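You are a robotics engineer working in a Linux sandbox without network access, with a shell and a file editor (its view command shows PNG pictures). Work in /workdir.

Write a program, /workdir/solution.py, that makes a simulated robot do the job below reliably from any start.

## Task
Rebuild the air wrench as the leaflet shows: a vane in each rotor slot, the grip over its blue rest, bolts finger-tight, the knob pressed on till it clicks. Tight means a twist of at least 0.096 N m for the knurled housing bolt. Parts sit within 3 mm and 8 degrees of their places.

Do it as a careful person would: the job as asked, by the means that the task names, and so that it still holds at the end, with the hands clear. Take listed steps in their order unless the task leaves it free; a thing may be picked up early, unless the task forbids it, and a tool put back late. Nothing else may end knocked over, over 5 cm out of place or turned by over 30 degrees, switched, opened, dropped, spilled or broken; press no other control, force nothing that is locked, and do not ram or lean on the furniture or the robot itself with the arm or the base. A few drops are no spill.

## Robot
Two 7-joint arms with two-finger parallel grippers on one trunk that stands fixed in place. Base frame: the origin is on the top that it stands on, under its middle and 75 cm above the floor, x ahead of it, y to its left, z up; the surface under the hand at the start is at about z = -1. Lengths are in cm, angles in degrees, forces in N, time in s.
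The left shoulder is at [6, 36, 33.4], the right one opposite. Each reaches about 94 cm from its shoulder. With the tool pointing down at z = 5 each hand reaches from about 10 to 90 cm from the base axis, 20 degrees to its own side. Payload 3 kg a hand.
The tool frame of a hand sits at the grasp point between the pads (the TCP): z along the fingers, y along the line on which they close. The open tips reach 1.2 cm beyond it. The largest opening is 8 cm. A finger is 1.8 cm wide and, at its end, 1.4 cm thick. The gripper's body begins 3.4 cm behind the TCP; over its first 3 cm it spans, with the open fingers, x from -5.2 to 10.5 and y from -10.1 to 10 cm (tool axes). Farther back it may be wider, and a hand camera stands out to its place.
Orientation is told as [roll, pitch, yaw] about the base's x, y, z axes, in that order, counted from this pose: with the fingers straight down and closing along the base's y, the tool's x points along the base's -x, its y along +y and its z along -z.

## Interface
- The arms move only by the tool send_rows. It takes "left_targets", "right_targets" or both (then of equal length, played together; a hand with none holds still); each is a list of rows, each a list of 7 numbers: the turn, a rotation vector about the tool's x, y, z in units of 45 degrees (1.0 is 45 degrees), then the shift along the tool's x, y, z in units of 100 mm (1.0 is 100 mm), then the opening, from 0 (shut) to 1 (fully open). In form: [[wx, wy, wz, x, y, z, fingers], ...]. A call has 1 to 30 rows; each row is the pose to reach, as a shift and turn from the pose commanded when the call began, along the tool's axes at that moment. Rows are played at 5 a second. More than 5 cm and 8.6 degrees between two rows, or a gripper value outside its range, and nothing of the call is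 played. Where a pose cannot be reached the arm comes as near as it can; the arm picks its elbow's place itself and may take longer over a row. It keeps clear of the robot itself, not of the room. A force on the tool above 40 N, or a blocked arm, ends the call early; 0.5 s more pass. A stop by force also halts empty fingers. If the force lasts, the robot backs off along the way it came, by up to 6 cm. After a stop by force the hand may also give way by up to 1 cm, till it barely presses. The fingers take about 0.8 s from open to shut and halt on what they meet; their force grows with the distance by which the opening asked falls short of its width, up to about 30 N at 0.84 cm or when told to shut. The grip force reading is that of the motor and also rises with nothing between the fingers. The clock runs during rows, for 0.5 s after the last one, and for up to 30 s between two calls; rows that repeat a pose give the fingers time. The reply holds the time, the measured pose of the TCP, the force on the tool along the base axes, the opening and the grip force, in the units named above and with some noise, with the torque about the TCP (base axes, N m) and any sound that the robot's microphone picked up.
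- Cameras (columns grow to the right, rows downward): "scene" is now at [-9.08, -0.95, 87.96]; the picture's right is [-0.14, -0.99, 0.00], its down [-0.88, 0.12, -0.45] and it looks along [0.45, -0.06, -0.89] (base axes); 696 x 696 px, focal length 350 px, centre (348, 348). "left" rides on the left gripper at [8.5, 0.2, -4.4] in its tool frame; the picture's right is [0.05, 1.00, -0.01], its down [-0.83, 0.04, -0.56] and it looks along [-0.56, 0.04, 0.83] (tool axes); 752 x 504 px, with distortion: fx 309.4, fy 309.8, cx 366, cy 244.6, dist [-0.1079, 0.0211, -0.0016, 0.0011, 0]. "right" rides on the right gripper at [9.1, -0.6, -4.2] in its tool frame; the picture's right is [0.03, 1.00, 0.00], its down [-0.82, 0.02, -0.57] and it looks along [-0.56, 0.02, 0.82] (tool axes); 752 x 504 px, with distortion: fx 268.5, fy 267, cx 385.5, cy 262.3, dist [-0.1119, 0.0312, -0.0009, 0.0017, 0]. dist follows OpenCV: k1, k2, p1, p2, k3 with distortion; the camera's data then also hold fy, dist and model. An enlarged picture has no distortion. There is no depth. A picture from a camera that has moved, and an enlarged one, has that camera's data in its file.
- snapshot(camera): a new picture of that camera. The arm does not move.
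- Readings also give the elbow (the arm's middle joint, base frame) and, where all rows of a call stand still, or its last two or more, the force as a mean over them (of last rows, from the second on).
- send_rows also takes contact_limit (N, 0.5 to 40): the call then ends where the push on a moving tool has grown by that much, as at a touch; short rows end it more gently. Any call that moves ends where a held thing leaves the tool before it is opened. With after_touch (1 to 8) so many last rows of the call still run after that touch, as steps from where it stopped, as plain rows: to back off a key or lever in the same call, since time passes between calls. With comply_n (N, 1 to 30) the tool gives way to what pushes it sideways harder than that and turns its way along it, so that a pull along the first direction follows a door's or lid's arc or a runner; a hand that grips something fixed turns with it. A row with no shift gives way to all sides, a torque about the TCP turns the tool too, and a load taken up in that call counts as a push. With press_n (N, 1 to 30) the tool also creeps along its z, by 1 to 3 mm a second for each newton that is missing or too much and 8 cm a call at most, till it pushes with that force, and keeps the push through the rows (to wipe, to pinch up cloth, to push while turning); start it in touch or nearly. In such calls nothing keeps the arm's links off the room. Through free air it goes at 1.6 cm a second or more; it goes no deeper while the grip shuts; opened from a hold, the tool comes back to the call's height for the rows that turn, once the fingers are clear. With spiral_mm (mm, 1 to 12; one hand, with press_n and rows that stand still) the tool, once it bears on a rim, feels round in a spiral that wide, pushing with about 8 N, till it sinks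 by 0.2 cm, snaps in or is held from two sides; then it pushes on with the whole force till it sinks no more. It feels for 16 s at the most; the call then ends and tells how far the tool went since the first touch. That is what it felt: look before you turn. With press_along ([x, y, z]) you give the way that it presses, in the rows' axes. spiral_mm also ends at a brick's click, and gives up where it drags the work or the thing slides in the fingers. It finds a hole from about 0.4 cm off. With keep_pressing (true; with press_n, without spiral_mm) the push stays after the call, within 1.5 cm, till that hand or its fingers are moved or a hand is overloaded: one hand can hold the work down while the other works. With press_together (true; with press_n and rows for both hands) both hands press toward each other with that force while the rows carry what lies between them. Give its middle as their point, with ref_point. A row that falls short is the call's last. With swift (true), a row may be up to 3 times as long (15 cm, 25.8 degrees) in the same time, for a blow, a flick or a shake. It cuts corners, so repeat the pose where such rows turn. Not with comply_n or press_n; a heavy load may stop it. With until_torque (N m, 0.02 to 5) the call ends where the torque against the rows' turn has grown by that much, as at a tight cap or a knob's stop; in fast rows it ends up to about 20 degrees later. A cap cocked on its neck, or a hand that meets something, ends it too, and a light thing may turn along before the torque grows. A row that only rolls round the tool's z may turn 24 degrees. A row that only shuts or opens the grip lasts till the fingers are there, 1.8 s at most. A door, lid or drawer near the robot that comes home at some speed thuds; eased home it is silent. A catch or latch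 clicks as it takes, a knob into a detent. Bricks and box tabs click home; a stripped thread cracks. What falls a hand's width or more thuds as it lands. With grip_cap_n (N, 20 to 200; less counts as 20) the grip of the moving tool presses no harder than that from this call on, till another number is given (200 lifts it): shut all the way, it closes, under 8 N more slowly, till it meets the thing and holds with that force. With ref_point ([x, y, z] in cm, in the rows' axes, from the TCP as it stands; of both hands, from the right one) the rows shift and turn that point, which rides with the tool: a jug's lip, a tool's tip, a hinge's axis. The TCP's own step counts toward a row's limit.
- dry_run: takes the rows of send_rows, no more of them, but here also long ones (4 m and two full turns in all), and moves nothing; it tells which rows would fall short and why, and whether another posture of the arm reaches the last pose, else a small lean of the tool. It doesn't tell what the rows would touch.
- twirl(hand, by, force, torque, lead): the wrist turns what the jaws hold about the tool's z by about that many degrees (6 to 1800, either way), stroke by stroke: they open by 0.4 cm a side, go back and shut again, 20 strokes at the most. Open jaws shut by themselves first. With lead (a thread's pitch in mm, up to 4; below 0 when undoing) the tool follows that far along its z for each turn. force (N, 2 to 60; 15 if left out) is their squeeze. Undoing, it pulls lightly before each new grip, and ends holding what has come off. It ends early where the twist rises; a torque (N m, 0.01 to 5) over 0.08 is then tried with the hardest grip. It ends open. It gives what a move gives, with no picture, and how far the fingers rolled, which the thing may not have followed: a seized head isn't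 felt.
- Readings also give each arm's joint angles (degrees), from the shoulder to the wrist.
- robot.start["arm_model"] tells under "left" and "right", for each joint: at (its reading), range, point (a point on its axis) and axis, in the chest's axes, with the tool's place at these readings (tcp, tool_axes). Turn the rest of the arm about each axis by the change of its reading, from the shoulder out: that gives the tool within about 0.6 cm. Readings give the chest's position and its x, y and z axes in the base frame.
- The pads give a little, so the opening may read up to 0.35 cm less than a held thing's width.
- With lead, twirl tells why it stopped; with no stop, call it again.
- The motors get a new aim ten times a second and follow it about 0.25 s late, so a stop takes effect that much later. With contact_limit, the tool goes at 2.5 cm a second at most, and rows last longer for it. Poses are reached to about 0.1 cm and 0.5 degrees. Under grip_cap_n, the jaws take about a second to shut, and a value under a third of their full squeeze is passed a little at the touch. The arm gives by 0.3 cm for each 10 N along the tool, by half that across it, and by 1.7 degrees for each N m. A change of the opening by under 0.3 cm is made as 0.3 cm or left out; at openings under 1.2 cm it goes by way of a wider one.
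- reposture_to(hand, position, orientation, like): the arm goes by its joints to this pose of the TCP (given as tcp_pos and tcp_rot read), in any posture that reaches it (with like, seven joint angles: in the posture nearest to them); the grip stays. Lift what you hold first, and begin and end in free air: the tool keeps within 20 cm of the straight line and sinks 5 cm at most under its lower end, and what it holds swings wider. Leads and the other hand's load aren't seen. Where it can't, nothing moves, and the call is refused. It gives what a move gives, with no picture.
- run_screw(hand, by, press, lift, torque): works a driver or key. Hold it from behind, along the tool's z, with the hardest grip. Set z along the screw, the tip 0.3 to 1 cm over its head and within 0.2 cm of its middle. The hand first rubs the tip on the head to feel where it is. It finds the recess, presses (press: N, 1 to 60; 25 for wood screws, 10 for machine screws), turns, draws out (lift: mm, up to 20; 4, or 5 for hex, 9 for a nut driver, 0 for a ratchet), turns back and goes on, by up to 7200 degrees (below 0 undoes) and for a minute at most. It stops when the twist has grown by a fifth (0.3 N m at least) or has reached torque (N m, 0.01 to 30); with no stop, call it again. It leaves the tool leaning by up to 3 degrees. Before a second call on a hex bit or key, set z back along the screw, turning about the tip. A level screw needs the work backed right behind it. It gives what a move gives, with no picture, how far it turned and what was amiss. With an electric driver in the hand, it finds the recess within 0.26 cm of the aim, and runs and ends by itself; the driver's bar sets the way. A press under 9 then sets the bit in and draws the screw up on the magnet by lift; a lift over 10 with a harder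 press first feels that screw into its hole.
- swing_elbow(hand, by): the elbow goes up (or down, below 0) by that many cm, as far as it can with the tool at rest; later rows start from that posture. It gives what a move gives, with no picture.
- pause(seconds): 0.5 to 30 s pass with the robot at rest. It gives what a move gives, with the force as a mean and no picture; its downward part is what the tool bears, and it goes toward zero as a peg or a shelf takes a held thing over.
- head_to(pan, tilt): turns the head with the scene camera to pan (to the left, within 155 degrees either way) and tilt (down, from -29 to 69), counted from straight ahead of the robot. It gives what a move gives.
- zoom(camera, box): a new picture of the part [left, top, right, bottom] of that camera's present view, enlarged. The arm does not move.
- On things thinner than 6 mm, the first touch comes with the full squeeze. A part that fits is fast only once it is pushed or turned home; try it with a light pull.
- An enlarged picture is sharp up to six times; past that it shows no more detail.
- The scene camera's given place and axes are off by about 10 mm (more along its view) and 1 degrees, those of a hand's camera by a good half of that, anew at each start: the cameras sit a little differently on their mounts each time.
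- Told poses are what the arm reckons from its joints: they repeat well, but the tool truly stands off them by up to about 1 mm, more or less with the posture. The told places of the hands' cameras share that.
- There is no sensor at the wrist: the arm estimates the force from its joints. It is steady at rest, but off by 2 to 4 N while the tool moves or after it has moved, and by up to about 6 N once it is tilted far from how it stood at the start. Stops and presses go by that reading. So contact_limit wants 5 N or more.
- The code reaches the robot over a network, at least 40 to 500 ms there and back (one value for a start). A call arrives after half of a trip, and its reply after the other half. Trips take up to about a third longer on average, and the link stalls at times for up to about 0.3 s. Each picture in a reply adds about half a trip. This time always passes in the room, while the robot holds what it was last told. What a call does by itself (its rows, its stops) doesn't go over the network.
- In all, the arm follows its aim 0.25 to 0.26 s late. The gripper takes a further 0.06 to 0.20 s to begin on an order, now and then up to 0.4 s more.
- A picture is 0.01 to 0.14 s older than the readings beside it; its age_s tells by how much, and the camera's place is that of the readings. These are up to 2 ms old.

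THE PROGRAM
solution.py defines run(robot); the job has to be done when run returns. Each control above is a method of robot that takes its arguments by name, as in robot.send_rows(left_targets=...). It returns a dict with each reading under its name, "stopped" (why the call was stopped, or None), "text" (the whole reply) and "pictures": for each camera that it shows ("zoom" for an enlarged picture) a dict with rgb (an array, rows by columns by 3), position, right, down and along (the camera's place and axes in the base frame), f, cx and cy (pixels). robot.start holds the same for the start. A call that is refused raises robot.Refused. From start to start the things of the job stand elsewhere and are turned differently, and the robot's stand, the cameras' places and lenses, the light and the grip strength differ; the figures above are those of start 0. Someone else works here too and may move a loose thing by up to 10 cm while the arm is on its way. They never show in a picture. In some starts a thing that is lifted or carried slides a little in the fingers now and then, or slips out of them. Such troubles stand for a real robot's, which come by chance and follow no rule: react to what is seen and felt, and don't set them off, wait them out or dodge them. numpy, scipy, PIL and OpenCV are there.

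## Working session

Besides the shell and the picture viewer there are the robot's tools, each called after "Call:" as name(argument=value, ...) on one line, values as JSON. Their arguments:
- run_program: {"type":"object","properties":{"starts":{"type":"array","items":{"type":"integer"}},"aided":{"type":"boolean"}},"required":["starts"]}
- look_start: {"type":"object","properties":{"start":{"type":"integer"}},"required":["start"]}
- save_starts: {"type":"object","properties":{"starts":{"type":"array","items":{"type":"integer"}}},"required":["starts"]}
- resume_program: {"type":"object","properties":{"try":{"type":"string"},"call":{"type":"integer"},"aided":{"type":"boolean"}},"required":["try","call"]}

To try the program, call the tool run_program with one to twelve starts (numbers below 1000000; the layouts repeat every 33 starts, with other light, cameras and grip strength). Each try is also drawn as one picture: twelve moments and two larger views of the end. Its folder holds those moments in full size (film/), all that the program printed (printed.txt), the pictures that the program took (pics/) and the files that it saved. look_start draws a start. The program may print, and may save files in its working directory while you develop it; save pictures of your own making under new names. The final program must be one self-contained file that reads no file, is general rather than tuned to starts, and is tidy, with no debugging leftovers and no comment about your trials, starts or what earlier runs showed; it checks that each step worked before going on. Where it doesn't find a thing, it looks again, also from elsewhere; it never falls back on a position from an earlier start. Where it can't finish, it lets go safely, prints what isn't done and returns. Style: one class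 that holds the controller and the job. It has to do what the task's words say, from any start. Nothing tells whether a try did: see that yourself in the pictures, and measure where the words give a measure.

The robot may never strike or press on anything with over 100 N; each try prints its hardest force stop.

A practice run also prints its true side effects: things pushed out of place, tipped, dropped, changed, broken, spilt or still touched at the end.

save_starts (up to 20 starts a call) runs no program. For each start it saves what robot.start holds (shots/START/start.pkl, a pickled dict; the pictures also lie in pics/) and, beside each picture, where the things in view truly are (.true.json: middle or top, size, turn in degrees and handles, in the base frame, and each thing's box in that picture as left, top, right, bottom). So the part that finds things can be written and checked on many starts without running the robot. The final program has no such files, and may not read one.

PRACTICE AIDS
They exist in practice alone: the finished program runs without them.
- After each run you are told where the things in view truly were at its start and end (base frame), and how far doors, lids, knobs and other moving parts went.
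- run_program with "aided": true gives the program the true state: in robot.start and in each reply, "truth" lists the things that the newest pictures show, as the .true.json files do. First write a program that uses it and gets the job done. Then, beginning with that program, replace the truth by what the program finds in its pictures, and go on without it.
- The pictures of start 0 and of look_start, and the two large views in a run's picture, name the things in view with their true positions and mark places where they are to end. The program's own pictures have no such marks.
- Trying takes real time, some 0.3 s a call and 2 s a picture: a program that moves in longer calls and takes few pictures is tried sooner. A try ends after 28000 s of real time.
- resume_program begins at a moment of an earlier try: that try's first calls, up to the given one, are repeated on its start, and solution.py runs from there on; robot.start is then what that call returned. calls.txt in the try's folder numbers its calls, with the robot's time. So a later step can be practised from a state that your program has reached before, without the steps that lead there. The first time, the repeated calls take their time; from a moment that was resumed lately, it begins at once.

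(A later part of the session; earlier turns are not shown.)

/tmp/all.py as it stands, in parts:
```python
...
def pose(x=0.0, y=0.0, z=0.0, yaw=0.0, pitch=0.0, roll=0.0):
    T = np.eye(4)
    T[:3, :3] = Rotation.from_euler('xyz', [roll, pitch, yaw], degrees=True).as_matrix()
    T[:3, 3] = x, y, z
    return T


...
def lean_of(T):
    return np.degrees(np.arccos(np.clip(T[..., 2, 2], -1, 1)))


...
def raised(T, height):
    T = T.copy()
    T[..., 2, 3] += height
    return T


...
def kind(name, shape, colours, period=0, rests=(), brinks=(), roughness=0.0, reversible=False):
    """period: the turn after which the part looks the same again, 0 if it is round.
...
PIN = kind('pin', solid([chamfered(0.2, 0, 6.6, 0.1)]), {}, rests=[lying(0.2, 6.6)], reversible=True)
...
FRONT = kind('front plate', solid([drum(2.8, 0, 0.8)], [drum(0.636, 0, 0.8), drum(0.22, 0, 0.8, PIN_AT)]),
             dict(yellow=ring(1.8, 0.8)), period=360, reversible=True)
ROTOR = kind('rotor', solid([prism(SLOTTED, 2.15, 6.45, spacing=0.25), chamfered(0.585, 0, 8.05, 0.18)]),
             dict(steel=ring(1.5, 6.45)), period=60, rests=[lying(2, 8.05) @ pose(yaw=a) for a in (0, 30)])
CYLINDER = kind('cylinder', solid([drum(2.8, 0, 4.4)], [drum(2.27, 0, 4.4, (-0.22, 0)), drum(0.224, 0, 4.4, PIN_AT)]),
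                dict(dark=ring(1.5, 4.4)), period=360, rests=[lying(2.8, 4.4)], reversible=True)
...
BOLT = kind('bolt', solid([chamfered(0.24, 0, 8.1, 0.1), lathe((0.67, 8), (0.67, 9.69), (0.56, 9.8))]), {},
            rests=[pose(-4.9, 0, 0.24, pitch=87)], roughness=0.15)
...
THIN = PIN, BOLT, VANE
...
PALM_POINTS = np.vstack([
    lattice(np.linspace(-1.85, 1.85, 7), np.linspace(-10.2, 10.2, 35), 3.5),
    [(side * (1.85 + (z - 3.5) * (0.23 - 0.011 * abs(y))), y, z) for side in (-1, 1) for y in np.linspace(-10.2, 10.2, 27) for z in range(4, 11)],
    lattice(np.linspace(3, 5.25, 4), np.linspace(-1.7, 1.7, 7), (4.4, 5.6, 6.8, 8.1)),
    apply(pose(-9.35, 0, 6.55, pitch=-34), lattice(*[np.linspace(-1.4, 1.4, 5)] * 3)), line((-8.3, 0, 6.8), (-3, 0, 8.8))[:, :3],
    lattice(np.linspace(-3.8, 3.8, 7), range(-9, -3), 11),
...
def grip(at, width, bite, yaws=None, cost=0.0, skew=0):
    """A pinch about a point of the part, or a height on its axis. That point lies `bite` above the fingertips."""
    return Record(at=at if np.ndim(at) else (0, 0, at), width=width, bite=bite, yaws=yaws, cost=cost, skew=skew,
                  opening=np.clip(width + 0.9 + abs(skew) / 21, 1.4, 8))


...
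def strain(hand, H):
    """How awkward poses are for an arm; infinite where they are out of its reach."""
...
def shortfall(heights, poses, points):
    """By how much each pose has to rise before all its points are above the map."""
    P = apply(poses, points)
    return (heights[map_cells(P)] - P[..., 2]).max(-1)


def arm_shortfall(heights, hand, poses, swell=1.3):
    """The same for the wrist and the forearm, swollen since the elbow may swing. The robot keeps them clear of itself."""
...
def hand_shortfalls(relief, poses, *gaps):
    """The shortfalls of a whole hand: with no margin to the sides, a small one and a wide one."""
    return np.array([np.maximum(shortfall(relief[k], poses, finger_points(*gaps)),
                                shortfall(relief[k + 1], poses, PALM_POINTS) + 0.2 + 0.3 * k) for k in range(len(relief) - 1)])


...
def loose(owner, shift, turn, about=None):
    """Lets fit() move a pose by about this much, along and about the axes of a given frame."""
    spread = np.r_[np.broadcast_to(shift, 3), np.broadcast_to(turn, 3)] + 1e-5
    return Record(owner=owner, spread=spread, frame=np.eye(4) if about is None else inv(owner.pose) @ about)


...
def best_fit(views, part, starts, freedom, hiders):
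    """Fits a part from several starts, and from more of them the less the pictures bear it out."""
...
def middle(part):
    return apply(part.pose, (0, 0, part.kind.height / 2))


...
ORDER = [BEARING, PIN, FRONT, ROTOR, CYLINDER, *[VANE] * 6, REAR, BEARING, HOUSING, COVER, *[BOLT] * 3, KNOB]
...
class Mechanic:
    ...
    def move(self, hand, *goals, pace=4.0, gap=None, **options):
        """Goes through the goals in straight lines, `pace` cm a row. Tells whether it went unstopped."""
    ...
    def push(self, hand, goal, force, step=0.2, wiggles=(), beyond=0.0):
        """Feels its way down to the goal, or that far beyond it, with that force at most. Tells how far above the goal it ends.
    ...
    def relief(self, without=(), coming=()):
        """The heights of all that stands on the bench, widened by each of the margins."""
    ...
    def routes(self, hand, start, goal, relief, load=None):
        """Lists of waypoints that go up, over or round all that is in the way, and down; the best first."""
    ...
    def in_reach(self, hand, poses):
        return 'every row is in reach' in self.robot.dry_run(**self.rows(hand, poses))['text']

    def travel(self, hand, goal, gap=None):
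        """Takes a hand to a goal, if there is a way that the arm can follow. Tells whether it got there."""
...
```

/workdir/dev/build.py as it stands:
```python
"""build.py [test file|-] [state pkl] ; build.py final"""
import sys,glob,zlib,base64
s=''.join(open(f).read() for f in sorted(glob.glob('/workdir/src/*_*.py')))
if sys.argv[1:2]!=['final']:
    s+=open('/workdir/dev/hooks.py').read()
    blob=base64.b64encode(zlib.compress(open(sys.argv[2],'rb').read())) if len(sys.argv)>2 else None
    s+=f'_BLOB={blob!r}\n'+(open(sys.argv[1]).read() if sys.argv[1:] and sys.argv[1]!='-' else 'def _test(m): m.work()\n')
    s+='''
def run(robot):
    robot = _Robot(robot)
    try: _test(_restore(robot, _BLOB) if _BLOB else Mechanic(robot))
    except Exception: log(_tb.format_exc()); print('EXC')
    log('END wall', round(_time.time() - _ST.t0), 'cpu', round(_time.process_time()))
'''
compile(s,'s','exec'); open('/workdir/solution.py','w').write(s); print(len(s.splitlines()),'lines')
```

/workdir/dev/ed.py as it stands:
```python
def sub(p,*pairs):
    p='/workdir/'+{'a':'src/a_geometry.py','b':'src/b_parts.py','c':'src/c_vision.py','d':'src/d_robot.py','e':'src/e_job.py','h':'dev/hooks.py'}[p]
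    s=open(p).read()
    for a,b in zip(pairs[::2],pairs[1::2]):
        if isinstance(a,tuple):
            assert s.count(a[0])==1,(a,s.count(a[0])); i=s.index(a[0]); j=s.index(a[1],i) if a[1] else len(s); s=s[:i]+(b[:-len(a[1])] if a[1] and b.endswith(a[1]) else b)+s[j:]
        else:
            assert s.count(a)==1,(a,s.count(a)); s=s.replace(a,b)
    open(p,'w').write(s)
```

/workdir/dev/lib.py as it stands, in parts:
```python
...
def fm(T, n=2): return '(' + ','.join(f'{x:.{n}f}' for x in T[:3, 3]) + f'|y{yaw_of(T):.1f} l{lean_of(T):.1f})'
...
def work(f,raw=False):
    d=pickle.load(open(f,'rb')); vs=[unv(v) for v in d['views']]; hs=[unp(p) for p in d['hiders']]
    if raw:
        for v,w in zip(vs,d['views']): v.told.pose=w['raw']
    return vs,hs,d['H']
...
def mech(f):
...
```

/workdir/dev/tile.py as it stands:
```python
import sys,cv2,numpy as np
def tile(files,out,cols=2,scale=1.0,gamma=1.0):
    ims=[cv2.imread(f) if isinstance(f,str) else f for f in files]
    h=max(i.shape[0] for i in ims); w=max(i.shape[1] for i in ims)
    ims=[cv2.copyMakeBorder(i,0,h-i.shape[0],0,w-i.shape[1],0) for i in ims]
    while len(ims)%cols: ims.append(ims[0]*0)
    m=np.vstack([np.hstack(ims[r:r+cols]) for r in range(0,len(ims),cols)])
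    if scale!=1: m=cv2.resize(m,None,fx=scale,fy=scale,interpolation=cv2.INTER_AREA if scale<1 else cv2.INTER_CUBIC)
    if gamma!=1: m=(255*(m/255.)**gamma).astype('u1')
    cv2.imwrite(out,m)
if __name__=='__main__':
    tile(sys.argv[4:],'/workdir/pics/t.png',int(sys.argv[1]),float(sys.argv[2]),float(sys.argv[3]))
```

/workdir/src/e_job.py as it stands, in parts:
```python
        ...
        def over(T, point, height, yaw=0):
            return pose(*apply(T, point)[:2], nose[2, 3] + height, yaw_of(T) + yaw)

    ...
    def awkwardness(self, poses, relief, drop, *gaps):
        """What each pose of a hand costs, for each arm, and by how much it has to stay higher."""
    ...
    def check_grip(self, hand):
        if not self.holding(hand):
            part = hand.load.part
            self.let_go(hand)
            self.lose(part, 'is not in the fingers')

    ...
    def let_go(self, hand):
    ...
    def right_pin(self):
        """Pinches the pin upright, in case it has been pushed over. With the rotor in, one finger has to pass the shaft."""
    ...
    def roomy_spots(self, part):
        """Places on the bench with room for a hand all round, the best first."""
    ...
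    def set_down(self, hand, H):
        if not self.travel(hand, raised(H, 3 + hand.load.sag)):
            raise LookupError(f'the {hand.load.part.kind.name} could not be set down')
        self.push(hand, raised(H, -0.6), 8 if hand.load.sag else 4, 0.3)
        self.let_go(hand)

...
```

```bash
cd /workdir/dev; export OMP_NUM_THREADS=1; cat > t61.py <<'E'
from lib import *
R='/workdir/runs/053_start22'; m=mech(R+'/s02*')
vs,hs,H=work(sorted(glob.glob(R+'/w*.pkl'))[-1]); L=inv(H)@hs[-4].pose
home=pose(49.53,25.16,-.1,-124.6); G=home@inv(L); print(fm(G),fm(H))
part=[p for p in m.spare if p.kind is FRONT][0]; rel=m.relief([part]); hand=m.hands[1]
for z in (0,3,6,9): print(z,hand_shortfalls(rel,raised(G,z),5.6).round(1),arm_shortfall(rel[0],hand,raised(G,z),1).round(1),arm_shortfall(rel[0],hand,raised(G,z)).round(1),strain(hand,raised(G,z)))
print(m.leaflet.round(1).tolist(), [(p.kind.name,middle(p).round(0).tolist()) for p in m.spare if norm(middle(p)-G[:3,3])<20])
E
python3 t61.py
```

```text
(48.75,25.00,1.20|y9.9 l19.6) (36.69,9.49,13.14|y35.9 l19.8)
0 [6.  6.3 6.6] -9.0 -3.6 0.7052443107023276
3 [3.  3.3 3.6] -12.4 -6.8 0.5986487810051947
6 [-0.   0.3  0.6] -12.9 -10.0 0.5878962962352998
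9 [-3.  -2.7 -2.4] -16.4 -13.3 0.5878962962352998
[[55.9, -15.0, -0.1], [56.5, 27.7, -0.1], [65.8, -15.2, 27.1], [66.4, 27.6, 27.1], [76.0, -15.3, -0.1], [76.6, 27.4, -0.1]] [('front plate', [50.0, 25.0, 0.0]), ('rotor', [34.0, 19.0, 5.0])]
```

View /workdir/runs/053_start22/film.png

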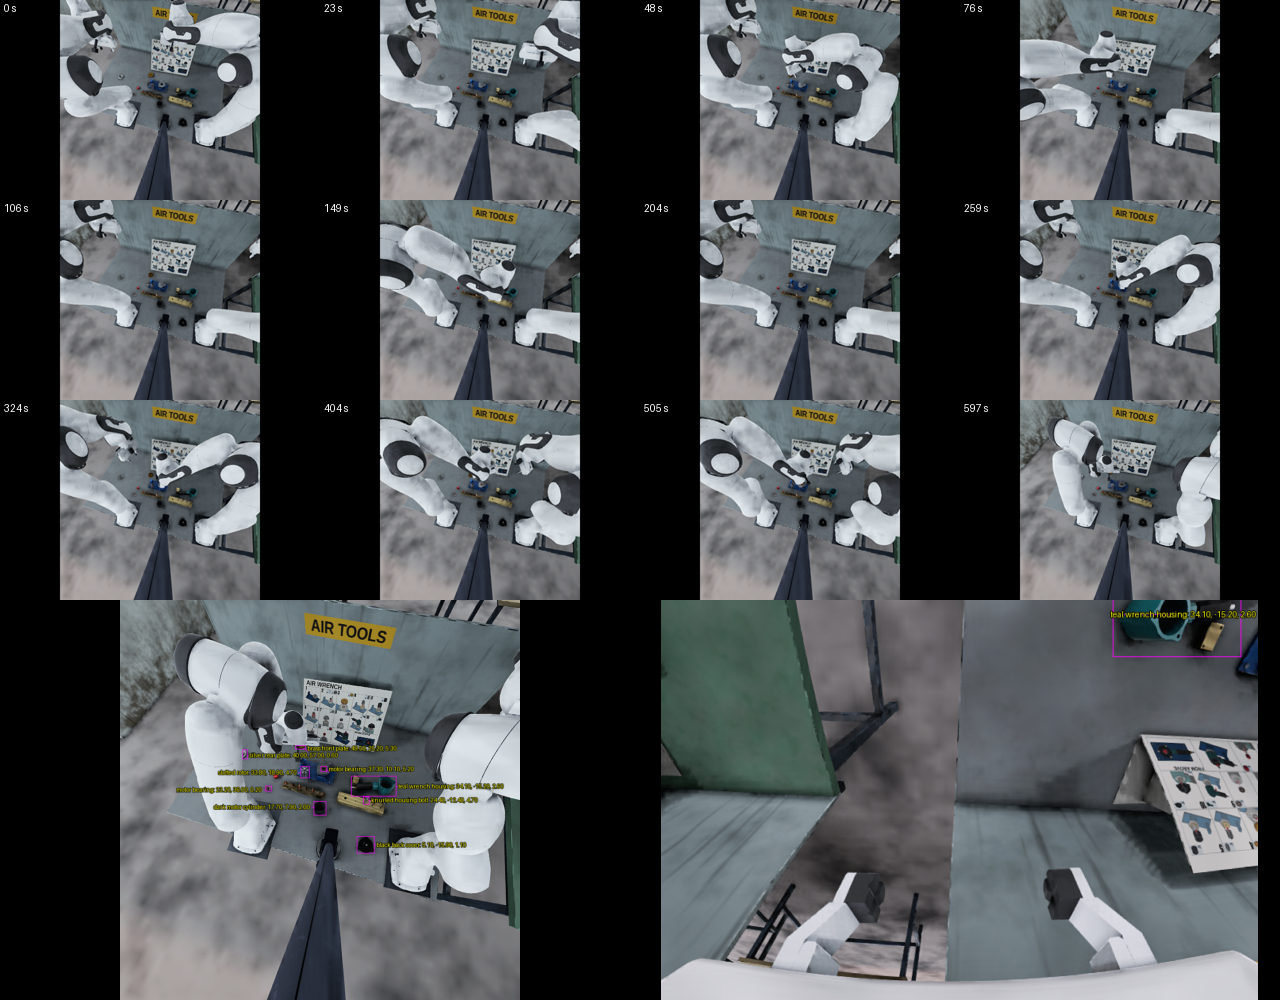

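```bash
cd /workdir/dev; export OMP_NUM_THREADS=1; cat > e27.py <<'E'
from ed import sub
sub('d', ('''        """Takes a hand to a goal, if there is a way that the arm can follow. Tells whether it got there."""''', "    def park"),
'''        """Takes a hand to a free goal by a way that the arm can follow, slowly where it sinks among things. Tells whether it got there."""
        load = hand.load
        relief = self.relief([load and load.part])
        if max(shortfall(relief[0], goal, PALM_POINTS), arm_shortfall(relief[0], hand, goal, 1)) > 0:
            return False
        for *waypoints, _ in self.routes(hand, hand.aim, goal, relief, load)[:3]:
            if self.in_reach(hand, [*waypoints, goal]):
                if gap not in (None, hand.gap):
                    self.move(hand, waypoints[0])
                among = max(waypoints[-1][2, 3] - goal[2, 3] - (1 if load else 2), 0)
                arrived = self.move(hand, waypoints[0], *waypoints, waypoints[-1], raised(goal, among), gap=gap, pace=3.5 if load else 4.5)
                arrived = arrived and (not among or self.move(hand, goal, pace=0.7))
                if load:
                    self.check_grip(hand)
                return arrived
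        return False

''')
sub('e', ("    def set_down(self, hand, H):", "    def drags"), '''    def set_down(self, hand, *poses):
        """Lets go of a part at the first of the poses that the hand gets to."""
        for H in poses:
            if self.travel(hand, raised(H, 3 + hand.load.sag)):
                self.push(hand, raised(H, -0.6), 8 if hand.load.sag else 4, 0.3)
                return self.let_go(hand)
        raise LookupError(f'the {hand.load.part.kind.name} could not be set down')

    def put_back(self, hand):
        """Sets a part down where it came from or, if it has slid so that the hand has no room there, on a free spot."""
        load = hand.load
        H = load.home @ inv(load.pose)
        poses = np.array([H] + [pose(*spot[:2], yaw=a) @ pose(*-load.home[:2, 3]) @ H
                                for spot in self.roomy_spots(load.part) for a in range(0, 360, 45)])
        costs = self.awkwardness(poses, self.relief([load.part]), 0.5, load.grip.opening)[0][int(hand is self.hands[1])]
        costs[0] -= 20
        as_taken = [load.taken] * int(abs(H - load.taken)[2].max() < 0.2)
        self.set_down(hand, *as_taken, *poses[np.argsort(costs)[:min(np.isfinite(costs).sum(), 6)]])

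''', """                H, taken = hand.load.home @ inv(hand.load.pose), hand.load.taken
                self.set_down(hand, taken if abs(H - taken)[2].max() < 0.2 else H)
""", """                self.put_back(hand)
""", """        best_fit(views, part, starts, loose(part, (0, 0, 0.2), 0.7) if kind in (PIN, BOLT) else loose(part, 0.2, 3), hiders)
""", """        if kind in THIN:
            best_fit(views, part, starts, loose(part, (0, 0, 0.2), 0.7), hiders)
        else:
            best_fit(views, part, [seat, released, *starts[1:]], loose(part, 0.2, 3), hiders)
""", """        if kind in (FRONT, ROTOR, CYLINDER) and self.balked and not any(map(self.on_the_wrench, self.spare)):
            self.right_pin()
""", """        if kind in (FRONT, ROTOR, CYLINDER) and not any(map(self.on_the_wrench, self.spare)):
            self.right_pin()
""", '''        """Pinches the pin upright, in case it has been pushed over. With the rotor in, one finger has to pass the shaft."""
        nose, pin = self.nose.pose, self.placed[ORDER.index(PIN)]
''', '''        """Pinches the pin upright if it may have been pushed over. With the rotor in, one finger has to pass the shaft."""
        nose, pin = self.nose.pose, self.placed[ORDER.index(PIN)]
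        if pin.support > 0.3 and lean_of(pin.pose) < 2.5 and not self.balked:
            return
''')
E
python3 e27.py; sed -n '/def drags/,/def fetch/p' ../src/e_job.py; ./seg 053_start15 323 374 200; ./seg 053_start17 440 540 200
```

```text
    def drags(self, part):
        """Strokes of a fingertip that bears on a part and draws it toward open ground: hand, gap, start and shift, the best first."""
        relief, points = narrowly(self.relief([part])), skin(part)
        own = np.full(MAP_SIZE, -WALL, np.float32)
        stamp(own, points)
        own = cv2.morphologyEx(own, cv2.MORPH_CLOSE, np.ones((3, 3)))
        tall = np.maximum(relief[0] - self.bench - 1, 0).clip(0, 8)
        crowding = sum(cv2.GaussianBlur(grow(tall, reach / MAP_CELL), (0, 0), reach / MAP_CELL) for reach in (1, 3))
        targets = thinned(points * (1, 1, 0), 0.6 if part.kind in THIN else np.ptp(points, axis=0).max() / 6)
        turns = np.array([pose(yaw=yaw_of(self.nose.pose) + a, pitch=tilt) @ pose(x - np.clip(tilt / 20, -0.9, 0.9), 0, 1.2)
                          for a in range(0, 360, 15) for tilt in (0, -10, 10, -20, 20, 35, 50, 60) for x in ((0,) if tilt else (-0.5, 0.5))])
        found = []
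        for gap, aside in ((0, -0.9), (0, 0.9), (4, -2.7), (4, 2.7), (8, -5), (8, 5)):
            starts = (np.array([pose(*target) for target in targets])[:, None] @ turns @ pose(y=aside)).reshape(-1, 4, 4)
            tips = np.repeat(targets, len(turns), 0)
            starts = raised(starts, shortfall(own, starts, finger_points(gap)[::3]))
            free = shortfall(relief[0], starts, np.vstack([finger_points(gap)[::7], PALM_POINTS[::5]])) < 0
            starts, tips = starts[free], tips[free]
            costs = np.array([strain(hand, starts) for hand in self.hands]) + norm((tips - points.mean(0))[:, :2], axis=1)
            order = np.argsort(costs.min(0))[:np.isfinite(costs).any(0).sum()]
            order = order[np.unique(np.geomspace(1, len(order) + 1, 150, endpoint=False).astype(int) - 1)] if len(order) else order
            starts, tips = starts[order], tips[order]
            costs = self.awkwardness(starts, relief, 0, gap)[0] / 3 + norm((tips - points.mean(0))[:, :2], axis=1) / 2
            costs += [sum(alike(start, H, 0.15) for H in self.tried_starts) for start in starts]
            for heading in yaw_of(self.nose.pose) + np.arange(0, 360, 22.5):
                alive, along = np.flatnonzero(np.isfinite(costs).any(0)), np.array([*polar(1, heading), 0])
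                uphill = np.clip(shortfall(own, pose(*0.45 * along) @ starts, finger_points(gap)[::3]) / 0.45, -0.6, 0.6)
                toppling = np.clip(0.6 * np.ptp(points[:, 2]) + tips @ along - (points @ along).max(), 0, 1) * (part.kind not in THIN)
                in_vain = sum(max(along @ way, 0) ** 2 for at, way in self.tried_drags if norm(at - middle(part)) < 1.2)
                for length in np.arange(0.7, 8, 0.7):
                    shift = length * along
                    alive = alive[hand_shortfalls(relief[:2], pose(*shift) @ starts[alive], gap)[0] < 0]
                    if not len(alive):
                        break
                    blocked = sum(other.kind.shape.has(apply(inv(other.pose), points + shift + (0, 0, 0.2))).mean()
                                  for other in self.known() if other is not part)
                    total = ((costs - 3 * uphill + 10 * toppling)[:, alive] + 3 * in_vain + 12 * blocked
                             + crowding[map_cells(points + shift)].mean() - min(length, 3))
                    h, k = np.unravel_index(total.argmin(), total.shape)
                    found.append((total[h, k], self.hands[h], gap, starts[alive[k]], shift))
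                    if blocked > 0.4:
                        break
        return [stroke[1:] for stroke in sorted(found, key=lambda stroke: stroke[0])]

    def drag_out(self, part):
        """Draws a part that cannot be gripped to where there is more room. It then has to be found anew."""
        views, tried = self.two_views([surroundings(part)], surroundings(part)) if part.kind not in THIN else [], []
        if views:
            settle(views, part, 0.4, 0.05, self.neighbours(part))
        for hand, gap, start, shift in self.drags(part):
            if len(tried) > 40 or any(hand is h and alike(start, H, 0.15) for h, H in tried):
                continue
            tried.append((hand, start))
            self.tried_starts.append(start)
            self.park(self.other(hand))
            if self.travel(hand, raised(start, 3), gap) and self.in_reach(hand, [start, pose(*shift) @ start]):
                self.tried_drags.append((middle(part), unit(shift)))
                if self.move(hand, raised(start, 0.4), pace=0.5, contact_limit=TOUCH) or hand.aim[2, 3] < start[2, 3] + 1.2:
                    self.push(hand, raised(start, -0.5), 3, 0.1)
                    pressed = raised(hand.aim, -DRAG * GIVE)
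                    self.move(hand, pressed)
                    self.move(hand, pose(*shift) @ pressed, pace=0.25, contact_limit=2 * TOUCH)
                    part.pose = pose(*shift) @ part.pose
                self.move(hand, raised(hand.aim, 1), raised(hand.aim, 6), pace=1)
                self.lose(part, 'has been drawn into the open')

    def make_room(self):
        """Moves away the parts that would be hard to get at once the wrench has grown."""
        stack, wrench = make_part(CYLINDER, raised(self.nose.pose, 2.2)), make_part(HOUSING, raised(self.nose.pose, 1))
        left = sorted(self.spare, key=lambda p: norm(middle(p) - middle(stack)))
        gone = []
        for number, kind in list(enumerate(ORDER))[len(self.placed):]:
            for part in [p for p in left if p.kind is kind and all(p is not g for g in gone)][:1]:
                gone.append(part)
                if number > len(self.placed) and kind not in THIN and norm(middle(part) - middle(stack)) < 30:
                    relief = self.relief(gone, [wrench if kind in (COVER, KNOB) else stack])
                    if self.ease(part, relief) > 6:
                        self.set_aside(part)

    def fetch(self, kind):
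[323 491s] NOTE pin knocked (2.42,0.00,-1.10|4.8,2.2,-0.4) 0.62
[323 491s] ===== front plate 2 wall 470
[329 506s] plan front plate (30.87,25.99,-0.89|y-51.3 l0.2) right cost 4.9 w5.6 pick (30.9,25.9,0.7|y98.7 l19.9) put (35.2,1.0,6.4|y64.1 l20.0) lift 0.16
[338 518s] close False (30.87,25.99,-0.89|y-51.3 l0.2) chg (-0.00,-0.00,0.00|-0.0,0.0,0.0) sup 0.74
[338 518s] TROUBLE LookupError('the front plate is not where it was')
[342 525s] TROUBLE Refused('it found no way there; nothing moved') Traceback (most recent call last):
[374 560s] find_parts 8 None hou(40.9,-27.0,-1.0|y-75.0 l0.8)0.69 cov(45.8,-16.0,-0.9|y8.0 l0.1)0.46 cyl(45.3,3.9,-0.9|y-100.2 l0.2)0.65 fro(26.0,23.7,-0.9|y-49.3 l0.2)0.72 rea(6.9,12.4,-0.9|y-28.1 l0
[374 560s] ===== front plate 2 wall 542
[448 634s] close True (42.35,32.44,-0.94|y97.9 l0.0) chg (-0.26,0.11,-0.02|0.1,-0.1,-0.3) sup 0.78
[451 636s] still True (0.01,0.01,-0.00|0.0,-0.0,0.0) sup 0.72
[456 642s]    send_rows left {} [41.01, 17.17, 12.64] F [1.3, 0.8, 0.9] gap 1.74 stopped in row 17 (left hand): the held thing left the tool; the commanded pose is now the measured one 
[456 646s] let go at (-17.28,4.22,3.40|y123.2 l0.4) F [1.3, 0.8, 0.9]
[459 650s] TROUBLE LookupError('the cylinder is not in the fingers')
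[493 689s] find_parts 6 None hou(30.8,-32.3,-0.5|y82.5 l9.5)0.73 cov(49.8,-32.8,-0.9|y108.2 l0.6)0.47 cyl(41.4,19.4,-0.9|y45.6 l0.0)0.70 rea(15.2,5.0,-0.9|y-40.3 l0.5)0.63 bea(27.7,10.8,-0.9|y-0.0 l0.
[493 689s] ===== cylinder 4 wall 664
[495 689s] plan cylinder (41.35,19.36,-0.92|y45.6 l0.0) left cost 1.2 w5.6 pick (41.4,19.4,3.1|y5.6 l0.0) put (35.6,0.2,9.7|y-134.0 l0.0) lift 0.00
[504 710s] close False (41.35,19.36,-0.92|y45.6 l0.0) chg (0.00,0.00,0.00|-0.0,-0.0,-0.0) sup 0.70
[504 710s] TROUBLE LookupError('the cylinder is not where it was')
[536 740s] find_parts 6 None hou(30.8,-32.3,-0.5|y82.6 l9.5)0.74 cov(49.8,-32.7,-0.9|y108.4 l0.6)0.48 cyl(42.4,29.0,-0.9|y44.5 l0.1)0.66 rea(15.2,5.0,-0.9|y-40.2 l0.7)0.64 bea(27.7,10.8,-0.9|y-0.0 l0.
[536 740s] ===== cylinder 4 wall 708
[538 740s] plan cylinder (42.39,29.01,-0.93|y44.5 l0.1) left cost 1.8 w5.6 pick (42.3,29.0,3.1|y34.5 l10.1) put (35.6,0.3,9.7|y-104.0 l10.0) lift 0.00
```

```bash
cd /workdir/dev; python3 build.py -; cp -r ../src ../src_054; free -m | head -2
```

```text
2286 lines
               total        used        free      shared  buff/cache   available
Mem:            3983         377        3011          13         845        3606
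```

Call:
run_program(starts=[27,28,29,30,31,32,86,88])

```text
start 27: the program ran to its end; ended at 2200 s after 1474 calls; force stops 0; side effects: none; picture: runs/054_start27/film.png
truly, at the start (base frame, cm): motor bearing middle [45.4, -8.8, -0.2], turned 150.0 degrees; brass front plate middle [24.6, 29.1, -0.2], turned 8.0 degrees; slotted rotor middle [33.0, 3.0, 4.3], turned 151.0 degrees; dark motor cylinder middle [15.6, -6.6, 1.6], turned -133.0 degrees; silver rear plate middle [63.7, -26.8, 0.2], turned -97.0 degrees; motor bearing middle [37.1, 33.0, -0.2], turned -146.0 degrees; teal wrench housing middle [45.1, -40.9, 2.2], turned 100.0 degrees; black back cover middle [26.2, 18.0, 0.7], turned 168.0 degrees; knurled housing bolt middle [30.3, -28.8, 4.3], turned -83.0 degrees; knurled housing bolt middle [30.7, -32.8, 4.3], turned -83.0 degrees; knurled housing bolt middle [31.2, -36.7, 4.3], turned -83.0 degrees; red power knob middle [41.5, 24.7, 0.2], turned -75.0 degrees; leaflet middle [61.4, 9.5, 12.0], turned -72.0 degrees
truly, at the end (base frame, cm): motor bearing middle [38.4, -4.1, 4.8], turned -74.0 degrees; silver rear plate middle [38.4, -4.1, 11.2], turned -84.0 degrees; teal wrench housing middle [37.7, 2.0, 8.8], turned -84.0 degrees; black back cover middle [38.0, -3.9, 13.4], turned 156.0 degrees; knurled housing bolt middle [38.8, -7.6, 9.6], turned -46.0 degrees; knurled housing bolt middle [41.2, -2.0, 9.6], turned -91.0 degrees; knurled housing bolt middle [35.1, -2.7, 9.6], turned -92.0 degrees; red power knob middle [38.4, -4.1, 14.5], turned -148.0 degrees

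start 28: the program ran to its end; ended at 2281 s after 1470 calls; force stops 0; side effects: none; picture: runs/054_start28/film.png
truly, at the start (base frame, cm): motor bearing middle [16.6, -14.2, 0.2], turned -100.0 degrees; brass front plate middle [46.4, 19.5, 0.2], turned 36.0 degrees; slotted rotor middle [42.6, -5.3, 3.8], turned 52.0 degrees; dark motor cylinder middle [14.2, -2.9, 2.0], turned 44.0 degrees; rotor vane middle [24.7, -6.3, 2.5], turned -5.0 degrees; rotor vane middle [24.4, -9.8, 2.5], turned -5.0 degrees; silver rear plate middle [49.8, -31.9, 0.6], turned -92.0 degrees; motor bearing middle [40.1, 8.7, 0.2], turned 107.0 degrees; teal wrench housing middle [33.9, -30.5, 3.1], turned -89.0 degrees; black back cover middle [34.8, 25.0, 1.1], turned -161.0 degrees; knurled housing bolt middle [23.5, -31.7, 4.7], turned -95.0 degrees; knurled housing bolt middle [23.2, -35.6, 4.7], turned -95.0 degrees; red power knob middle [14.5, 9.5, 0.6], turned 93.0 degrees; leaflet middle [61.5, 8.2, 12.2], turned -105.0 degrees
truly, at the end (base frame, cm): brass front plate middle [36.5, -9.1, 6.0], turned -96.0 degrees; slotted rotor middle [36.5, -9.2, 8.2], turned -32.0 degrees; silver rear plate middle [36.5, -9.2, 11.6], turned -95.0 degrees; motor bearing middle [36.5, -9.2, 5.2], turned 151.0 degrees; teal wrench housing middle [37.1, -3.0, 9.2], turned -96.0 degrees; black back cover middle [36.1, -8.9, 13.8], turned 144.0 degrees; knurled housing bolt middle [36.2, -12.7, 9.9], turned -112.0 degrees; knurled housing bolt middle [39.7, -7.6, 10.0], turned -112.0 degrees; knurled housing bolt middle [33.6, -7.1, 10.0], turned -24.0 degrees; red power knob middle [36.5, -9.2, 14.9], turned -2.0 degrees

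start 29: the program ran to its end; ended at 3215 s after 2028 calls; force stops 0; side effects: none; picture: runs/054_start29/film.png
truly, at the start (base frame, cm): motor bearing middle [30.4, 17.9, 0.0], turned -178.0 degrees; brass front plate middle [44.7, 18.0, 0.0], turned 147.0 degrees; slotted rotor middle [24.5, -19.1, 3.7], turned 156.0 degrees; dark motor cylinder middle [47.1, -7.1, 1.8], turned -136.0 degrees; silver rear plate middle [42.2, 41.4, 0.4], turned -30.0 degrees; motor bearing middle [26.2, 30.3, 0.0], turned -93.0 degrees; teal wrench housing middle [44.3, -24.8, 2.9], turned -91.0 degrees; black back cover middle [61.1, -24.2, 0.9], turned -123.0 degrees; knurled housing bolt middle [30.5, -28.9, 4.5], turned -84.0 degrees; knurled housing bolt middle [30.9, -32.9, 4.5], turned -84.0 degrees; knurled housing bolt middle [31.3, -36.9, 4.5], turned -84.0 degrees; red power knob middle [19.6, 3.1, 0.4], turned 180.0 degrees; leaflet middle [63.5, 9.4, 13.4], turned -88.0 degrees
truly, at the end (base frame, cm): brass front plate middle [38.8, -4.4, 5.8], turned -84.0 degrees; dark motor cylinder middle [38.8, -4.3, 8.4], turned -85.0 degrees; silver rear plate middle [38.8, -4.3, 11.4], turned -84.0 degrees; teal wrench housing middle [38.1, 1.8, 9.0], turned -84.0 degrees; black back cover middle [38.9, -4.8, 13.6], turned -84.0 degrees; knurled housing bolt middle [39.2, -7.9, 9.8], turned -49.0 degrees; knurled housing bolt middle [41.7, -2.3, 9.8], turned -123.0 degrees; knurled housing bolt middle [35.6, -2.9, 9.8], turned -66.0 degrees; red power knob middle [38.8, -4.4, 14.7], turned -142.0 degrees

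start 30: the program ran to its end; ended at 2597 s after 1416 calls; force stops 0; side effects: none; picture: runs/054_start30/film.png
truly, at the start (base frame, cm): motor bearing middle [31.7, 28.3, -0.2], turned 91.0 degrees; brass front plate middle [45.4, 35.3, -0.2], turned -21.0 degrees; slotted rotor middle [7.7, -18.0, 3.4], turned 125.0 degrees; dark motor cylinder middle [47.9, -1.3, 1.6], turned -48.0 degrees; silver rear plate middle [51.6, -28.5, 0.2], turned 59.0 degrees; motor bearing middle [35.9, 23.4, -0.2], turned 105.0 degrees; teal wrench housing middle [37.2, -33.2, 2.1], turned -115.0 degrees; black back cover middle [31.5, 48.5, 0.7], turned 22.0 degrees; knurled housing bolt middle [26.1, -22.0, 4.3], turned -93.0 degrees; knurled housing bolt middle [25.9, -26.0, 4.3], turned -93.0 degrees; knurled housing bolt middle [25.7, -30.0, 4.3], turned -93.0 degrees; red power knob middle [23.7, 22.5, 0.2], turned -126.0 degrees; leaflet middle [66.2, 6.8, 13.6], turned -97.0 degrees
truly, at the end (base frame, cm): brass front plate middle [38.3, 0.9, 5.6], turned -93.0 degrees; dark motor cylinder middle [38.3, 0.9, 8.2], turned -93.0 degrees; motor bearing middle [38.3, 0.9, 4.8], turned 99.0 degrees; teal wrench housing middle [38.7, 7.1, 8.8], turned -93.0 degrees; black back cover middle [38.3, 0.5, 13.4], turned -93.0 degrees; knurled housing bolt middle [38.1, -2.6, 9.5], turned -69.0 degrees; knurled housing bolt middle [41.5, 2.5, 9.6], turned -93.0 degrees; knurled housing bolt middle [35.4, 2.9, 9.6], turned 19.0 degrees; red power knob middle [38.3, 0.9, 14.5], turned 171.0 degrees

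start 31: the program ran to its end; ended at 2758 s after 2027 calls; force stops 1, the hardest at 57 N; side effects: none; picture: runs/054_start31/film.png
truly, at the start (base frame, cm): motor bearing middle [12.5, 17.7, -0.6], turned -111.0 degrees; brass front plate middle [26.5, 27.5, -0.6], turned 35.0 degrees; slotted rotor middle [30.3, 8.1, 3.9], turned 134.0 degrees; dark motor cylinder middle [41.0, 25.1, 1.2], turned -121.0 degrees; silver rear plate middle [48.3, -29.5, -0.2], turned 159.0 degrees; motor bearing middle [32.3, 48.5, -0.6], turned 25.0 degrees; teal wrench housing middle [32.6, -21.8, 2.3], turned -96.0 degrees; black back cover middle [31.2, 36.5, 0.3], turned -150.0 degrees; knurled housing bolt middle [21.9, -20.4, 3.9], turned -94.0 degrees; knurled housing bolt middle [21.7, -24.3, 3.9], turned -94.0 degrees; knurled housing bolt middle [21.4, -28.4, 3.9], turned -94.0 degrees; red power knob middle [44.3, -4.1, -0.2], turned 29.0 degrees; leaflet middle [60.8, 0.2, 11.9], turned -97.0 degrees
truly, at the end (base frame, cm): brass front plate middle [34.4, 2.3, 5.2], turned -94.0 degrees; dark motor cylinder middle [34.4, 2.2, 7.8], turned -94.0 degrees; silver rear plate middle [34.4, 2.2, 10.7], turned -96.0 degrees; motor bearing middle [34.4, 2.2, 11.1], turned -92.0 degrees; teal wrench housing middle [52.1, 11.8, 1.9], turned -81.0 degrees; black back cover middle [31.2, 36.5, 0.3], turned -150.0 degrees; knurled housing bolt middle [21.9, -20.4, 3.9], turned -94.0 degrees; knurled housing bolt middle [21.7, -24.3, 3.9], turned -94.0 degrees; knurled housing bolt middle [21.4, -28.4, 3.9], turned -94.0 degrees; red power knob middle [44.3, -4.1, -0.2], turned 29.0 degrees; leaflet middle [64.6, -1.1, 11.9], turned -100.0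 degrees
EXC

start 32: the program ran to its end; ended at 3234 s after 1507 calls; force stops 0; side effects: none; picture: runs/054_start32/film.png
truly, at the start (base frame, cm): motor bearing middle [50.0, 13.2, -0.2], turned 176.0 degrees; brass front plate middle [37.4, 25.7, -0.2], turned 48.0 degrees; slotted rotor middle [14.8, -0.4, 3.4], turned 107.0 degrees; dark motor cylinder middle [47.6, 4.7, 1.6], turned -86.0 degrees; silver rear plate middle [22.8, 25.0, 0.2], turned -162.0 degrees; motor bearing middle [34.1, 32.8, -0.2], turned -118.0 degrees; teal wrench housing middle [51.1, -30.7, 2.1], turned 179.0 degrees; black back cover middle [44.6, -13.1, 0.7], turned 53.0 degrees; knurled housing bolt middle [26.3, -23.0, 4.3], turned -91.0 degrees; knurled housing bolt middle [26.3, -27.0, 4.3], turned -91.0 degrees; knurled housing bolt middle [26.3, -31.0, 4.3], turned -91.0 degrees; red power knob middle [41.3, 42.2, 0.2], turned 7.0 degrees; leaflet middle [66.6, -1.6, 13.0], turned -88.0 degrees
truly, at the end (base frame, cm): motor bearing middle [37.5, 0.4, 4.8], turned 104.0 degrees; brass front plate middle [37.5, 0.4, 5.6], turned -91.0 degrees; dark motor cylinder middle [37.5, 0.5, 8.2], turned -92.0 degrees; motor bearing middle [37.5, 0.4, 11.6], turned 158.0 degrees; teal wrench housing middle [37.6, 6.7, 8.8], turned -91.0 degrees; black back cover middle [37.9, 0.7, 13.4], turned 29.0 degrees; knurled housing bolt middle [37.4, -3.1, 9.6], turned -56.0 degrees; knurled housing bolt middle [40.6, 2.2, 9.6], turned -97.0 degrees; knurled housing bolt middle [34.4, 2.3, 9.6], turned 25.0 degrees; red power knob middle [37.5, 0.5, 14.5], turned -75.0 degrees

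start 86: the program ran to its end; ended at 3556 s after 2369 calls; force stops 2, the hardest at 40 N; side effects: none; picture: runs/054_start86/film.png
truly, at the start (base frame, cm): motor bearing middle [29.1, -7.8, 0.3], turned -49.0 degrees; brass front plate middle [14.2, 16.0, 0.3], turned -92.0 degrees; dark motor cylinder middle [18.6, 6.0, 2.1], turned -33.0 degrees; silver rear plate middle [45.7, 15.2, 0.7], turned 32.0 degrees; motor bearing middle [40.4, 29.4, 0.3], turned 123.0 degrees; teal wrench housing middle [47.6, -45.6, 2.7], turned -107.0 degrees; black back cover middle [47.9, -28.8, 1.2], turned 2.0 degrees; knurled housing bolt middle [23.7, -34.0, 4.8], turned -96.0 degrees; knurled housing bolt middle [23.3, -38.0, 4.8], turned -96.0 degrees; knurled housing bolt middle [22.9, -41.9, 4.8], turned -96.0 degrees; red power knob middle [43.0, 4.1, 0.7], turned -159.0 degrees; leaflet middle [66.0, -11.0, 12.8], turned -91.0 degrees
truly, at the end (base frame, cm): 
EXC

start 88: the program ran to its end; ended at 5167 s after 2501 calls; force stops 0; side effects: none; picture: runs/054_start88/film.png
truly, at the start (base frame, cm): motor bearing middle [23.2, 36.0, 0.2], turned -35.0 degrees; brass front plate middle [49.5, 25.1, 0.2], turned -125.0 degrees; slotted rotor middle [33.8, 18.9, 4.7], turned -142.0 degrees; dark motor cylinder middle [17.7, 7.9, 2.0], turned -119.0 degrees; silver rear plate middle [40.0, 57.0, 0.6], turned -75.0 degrees; motor bearing middle [37.9, 25.1, 0.2], turned 40.0 degrees; teal wrench housing middle [34.1, -15.2, 2.6], turned -79.0 degrees; black back cover middle [5.1, -15.9, 1.1], turned 123.0 degrees; knurled housing bolt middle [24.4, -12.4, 4.7], turned -95.0 degrees; knurled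 housing bolt middle [24.0, -16.4, 4.7], turned -95.0 degrees; knurled housing bolt middle [23.6, -20.3, 4.7], turned -95.0 degrees; red power knob middle [30.5, 34.1, 0.6], turned -37.0 degrees; leaflet middle [65.9, 6.3, 12.8], turned -90.0 degrees
truly, at the end (base frame, cm): brass front plate middle [37.3, 10.1, 6.0], turned -95.0 degrees; slotted rotor middle [37.3, 10.2, 8.3], turned 144.0 degrees; silver rear plate middle [37.4, 10.1, 11.6], turned -96.0 degrees; motor bearing middle [37.3, 10.1, 5.2], turned 56.0 degrees; teal wrench housing middle [37.9, 16.2, 9.2], turned -95.0 degrees; black back cover middle [37.3, 9.7, 13.8], turned -95.0 degrees; red power knob middle [36.5, 8.6, 14.5], turned -102.0 degrees; leaflet middle [65.9, 6.3, 12.8], turned -90.0 degrees
EXC
```

```bash
cd /workdir/dev; ./an 054_start31 150 16;  ./an 054_start86 150 16; ./an 054_start88 150 16
```

```text
## 054_start31 hous13 [2027 2758s] END wall 3259 cpu 648
bear0  [198 296s] right [34.33, 2.38, 6.61]  FORCE 57 
fron2  [321 440s] right [26.68, 27.03, 13.53]  the held thing left the tool; the commanded pose is now the measured one {'heard': 'thud'} 
fron2  [324 446s] TROUBLE ('the front plate is not in the fingers') 
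bear12 [1012 1217s] NOT SEATED bearing (0.05,0.02,0.54|-0.1,0.3,-20.2) sup 0.76 
hous13 [1083 1316s] left [34.52, 5.15, 20.27]  the held thing left the tool; the commanded pose is now the measured one  x2
hous13 [1086 1321s] TROUBLE ('the housing is not in the fingers') x8
hous13 [1120 1362s] NOTE second look 
hous13 [1232 1508s] NOTE scan [ 51. -61. 3.] ['housing'] x2
hous13 [1238 1524s] NOTE scan [51. 16. -1.] ['housing'] x7
hous13 [1246 1567s] plan housing (51.86,9.36,3.10|y-85.4 l90.0) NONE x4
hous13 [1246 1567s] ASIDE housing x2
hous13 [1265 1603s] TROUBLE ('the housing has been moved') x6
hous13 [1380 1776s] NOTE drags 1056 [[74.5, -25.2, -1.5], [71.8, -31.0, -2.9]] ('right', 0, '(77.64,-27.90,2.61|y45.0 l0.0)', [-1.3, 3.2, 0.0]) x2
hous13 [1738 2320s] right [47.36, 12.99, 6.72]  the held thing left the tool; the commanded pose is now the measured one  x2
hous13 RuntimeError: the housing is not in the fingers 
## 054_start86 rear11 [2369 3556s] END wall 3639 cpu 804
bear0  [200 315s] left [37.05, -11.63, 7.57]  FORCE 40 
bear0  [204 318s] NOT SEATED bearing (0.03,-0.01,0.55|0.1,-0.1,0.0) sup 0.75 
cyli4  [479 667s] load SLID (-0.12,-0.03,-0.22|-0.0,2.1,2.0) sup 0.74 
vane7  [665 883s] left [29.53, -7.29, 11.64]  the held thing left the tool; the commanded pose is now the measured one  
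vane7  [668 890s] TROUBLE ('the vane is not in the fingers') 
vane7  [739 982s] NOTE scan [30. -5. -0.] ['vane'] 
vane7  [753 1015s] plan vane (30.01,-3.95,0.12|y-18.4 l89.9) NONE 
vane8  [806 1078s] plan vane (30.01,-3.95,0.12|y-18.4 l89.9) NONE 
vane9  [869 1150s] plan vane (30.01,-3.95,0.12|y-18.4 l89.9) NONE 
vane10 [924 1212s] plan vane (30.01,-3.95,0.12|y-18.4 l89.9) NONE x4
vane10 [924 1212s] ASIDE vane x4
vane10 [940 1237s] TROUBLE ('the vane has been moved') x3
vane10 [1007 1318s] NOTE scan [30. -5. -0.] ['vane'] x3
vane10 [1238 1647s] push 3N left 0.39: -5.91/-0 -5.97/3 -5.96/0 xy [-7.04 -7.68] F [-0. 3. 2.] x2
vane10 [1269 1684s] push 8N left 0.56: -0.33/0 -5.99/6 -5.98/10 -5.99/0 xy [-41.46 18.22] F [0. 1. 9.] 
rear11 [1357 1792s] left [40.3, -1.65, 15.23]  the held thing left the tool; the commanded pose is now the measured one  
## 054_start88 knob18 [2501 5166s] END wall 5006 cpu 551
cove14 [1026 1719s] left [27.29, -14.04, 13.51]  REACH joint 1, 2 at its end (1 is at the shoulder); short by 2.6 cm and 1.0 degrees)'} 
cove14 [1026 1721s] TROUBLE ('the arm did not get to the cover') 
knob18 [1491 2979s] push 4N left 0.46: 9.48/0 9.27/6 9.26/0 xy [0.08 0.05] F [-3. 2. 5.] x2
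knob18 [1534 3071s] push 10N left 0.30: 8.83/4 8.83/8 8.80/7 8.69/5 8.69/8 8.69/12 8.52/8 8.50/12 8.59/2 xy [0.05 0.08] F [-3. -4. 11.] 
knob18 [1563 3112s] NOT SEATED knob (-0.27,0.02,0.17|-3.5,-2.9,-0.1) sup 0.28 x7
knob18 [1593 3158s] TROUBLE ('the knob does not sit right') 
knob18 [1627 3216s] NOTE second look 
knob18 [1714 3353s] TROUBLE ('the knob is not where it was') 
knob18 [1769 3430s] NOTE scan [ -0. -67. -0.] ['knob'] x40
knob18 [1777 3452s] NOTE scan [37. 10. 15.] ['knob'] x40
knob18 [1857 3677s] NOTE scan [21 42] ['knob'] x2
knob18 [2404 4978s] left [22.35, 61.3, 16.14]  REACH joint 1, 2 at its end (1 is at the shoulder); short by 1.8 cm and 5.0 degrees)'} 
knob18 [2501 5166s] TROUBLE RuntimeError('a knob cannot be found') Traceback (most recent call last): 
knob18 RuntimeError: a knob cannot be found x2
```

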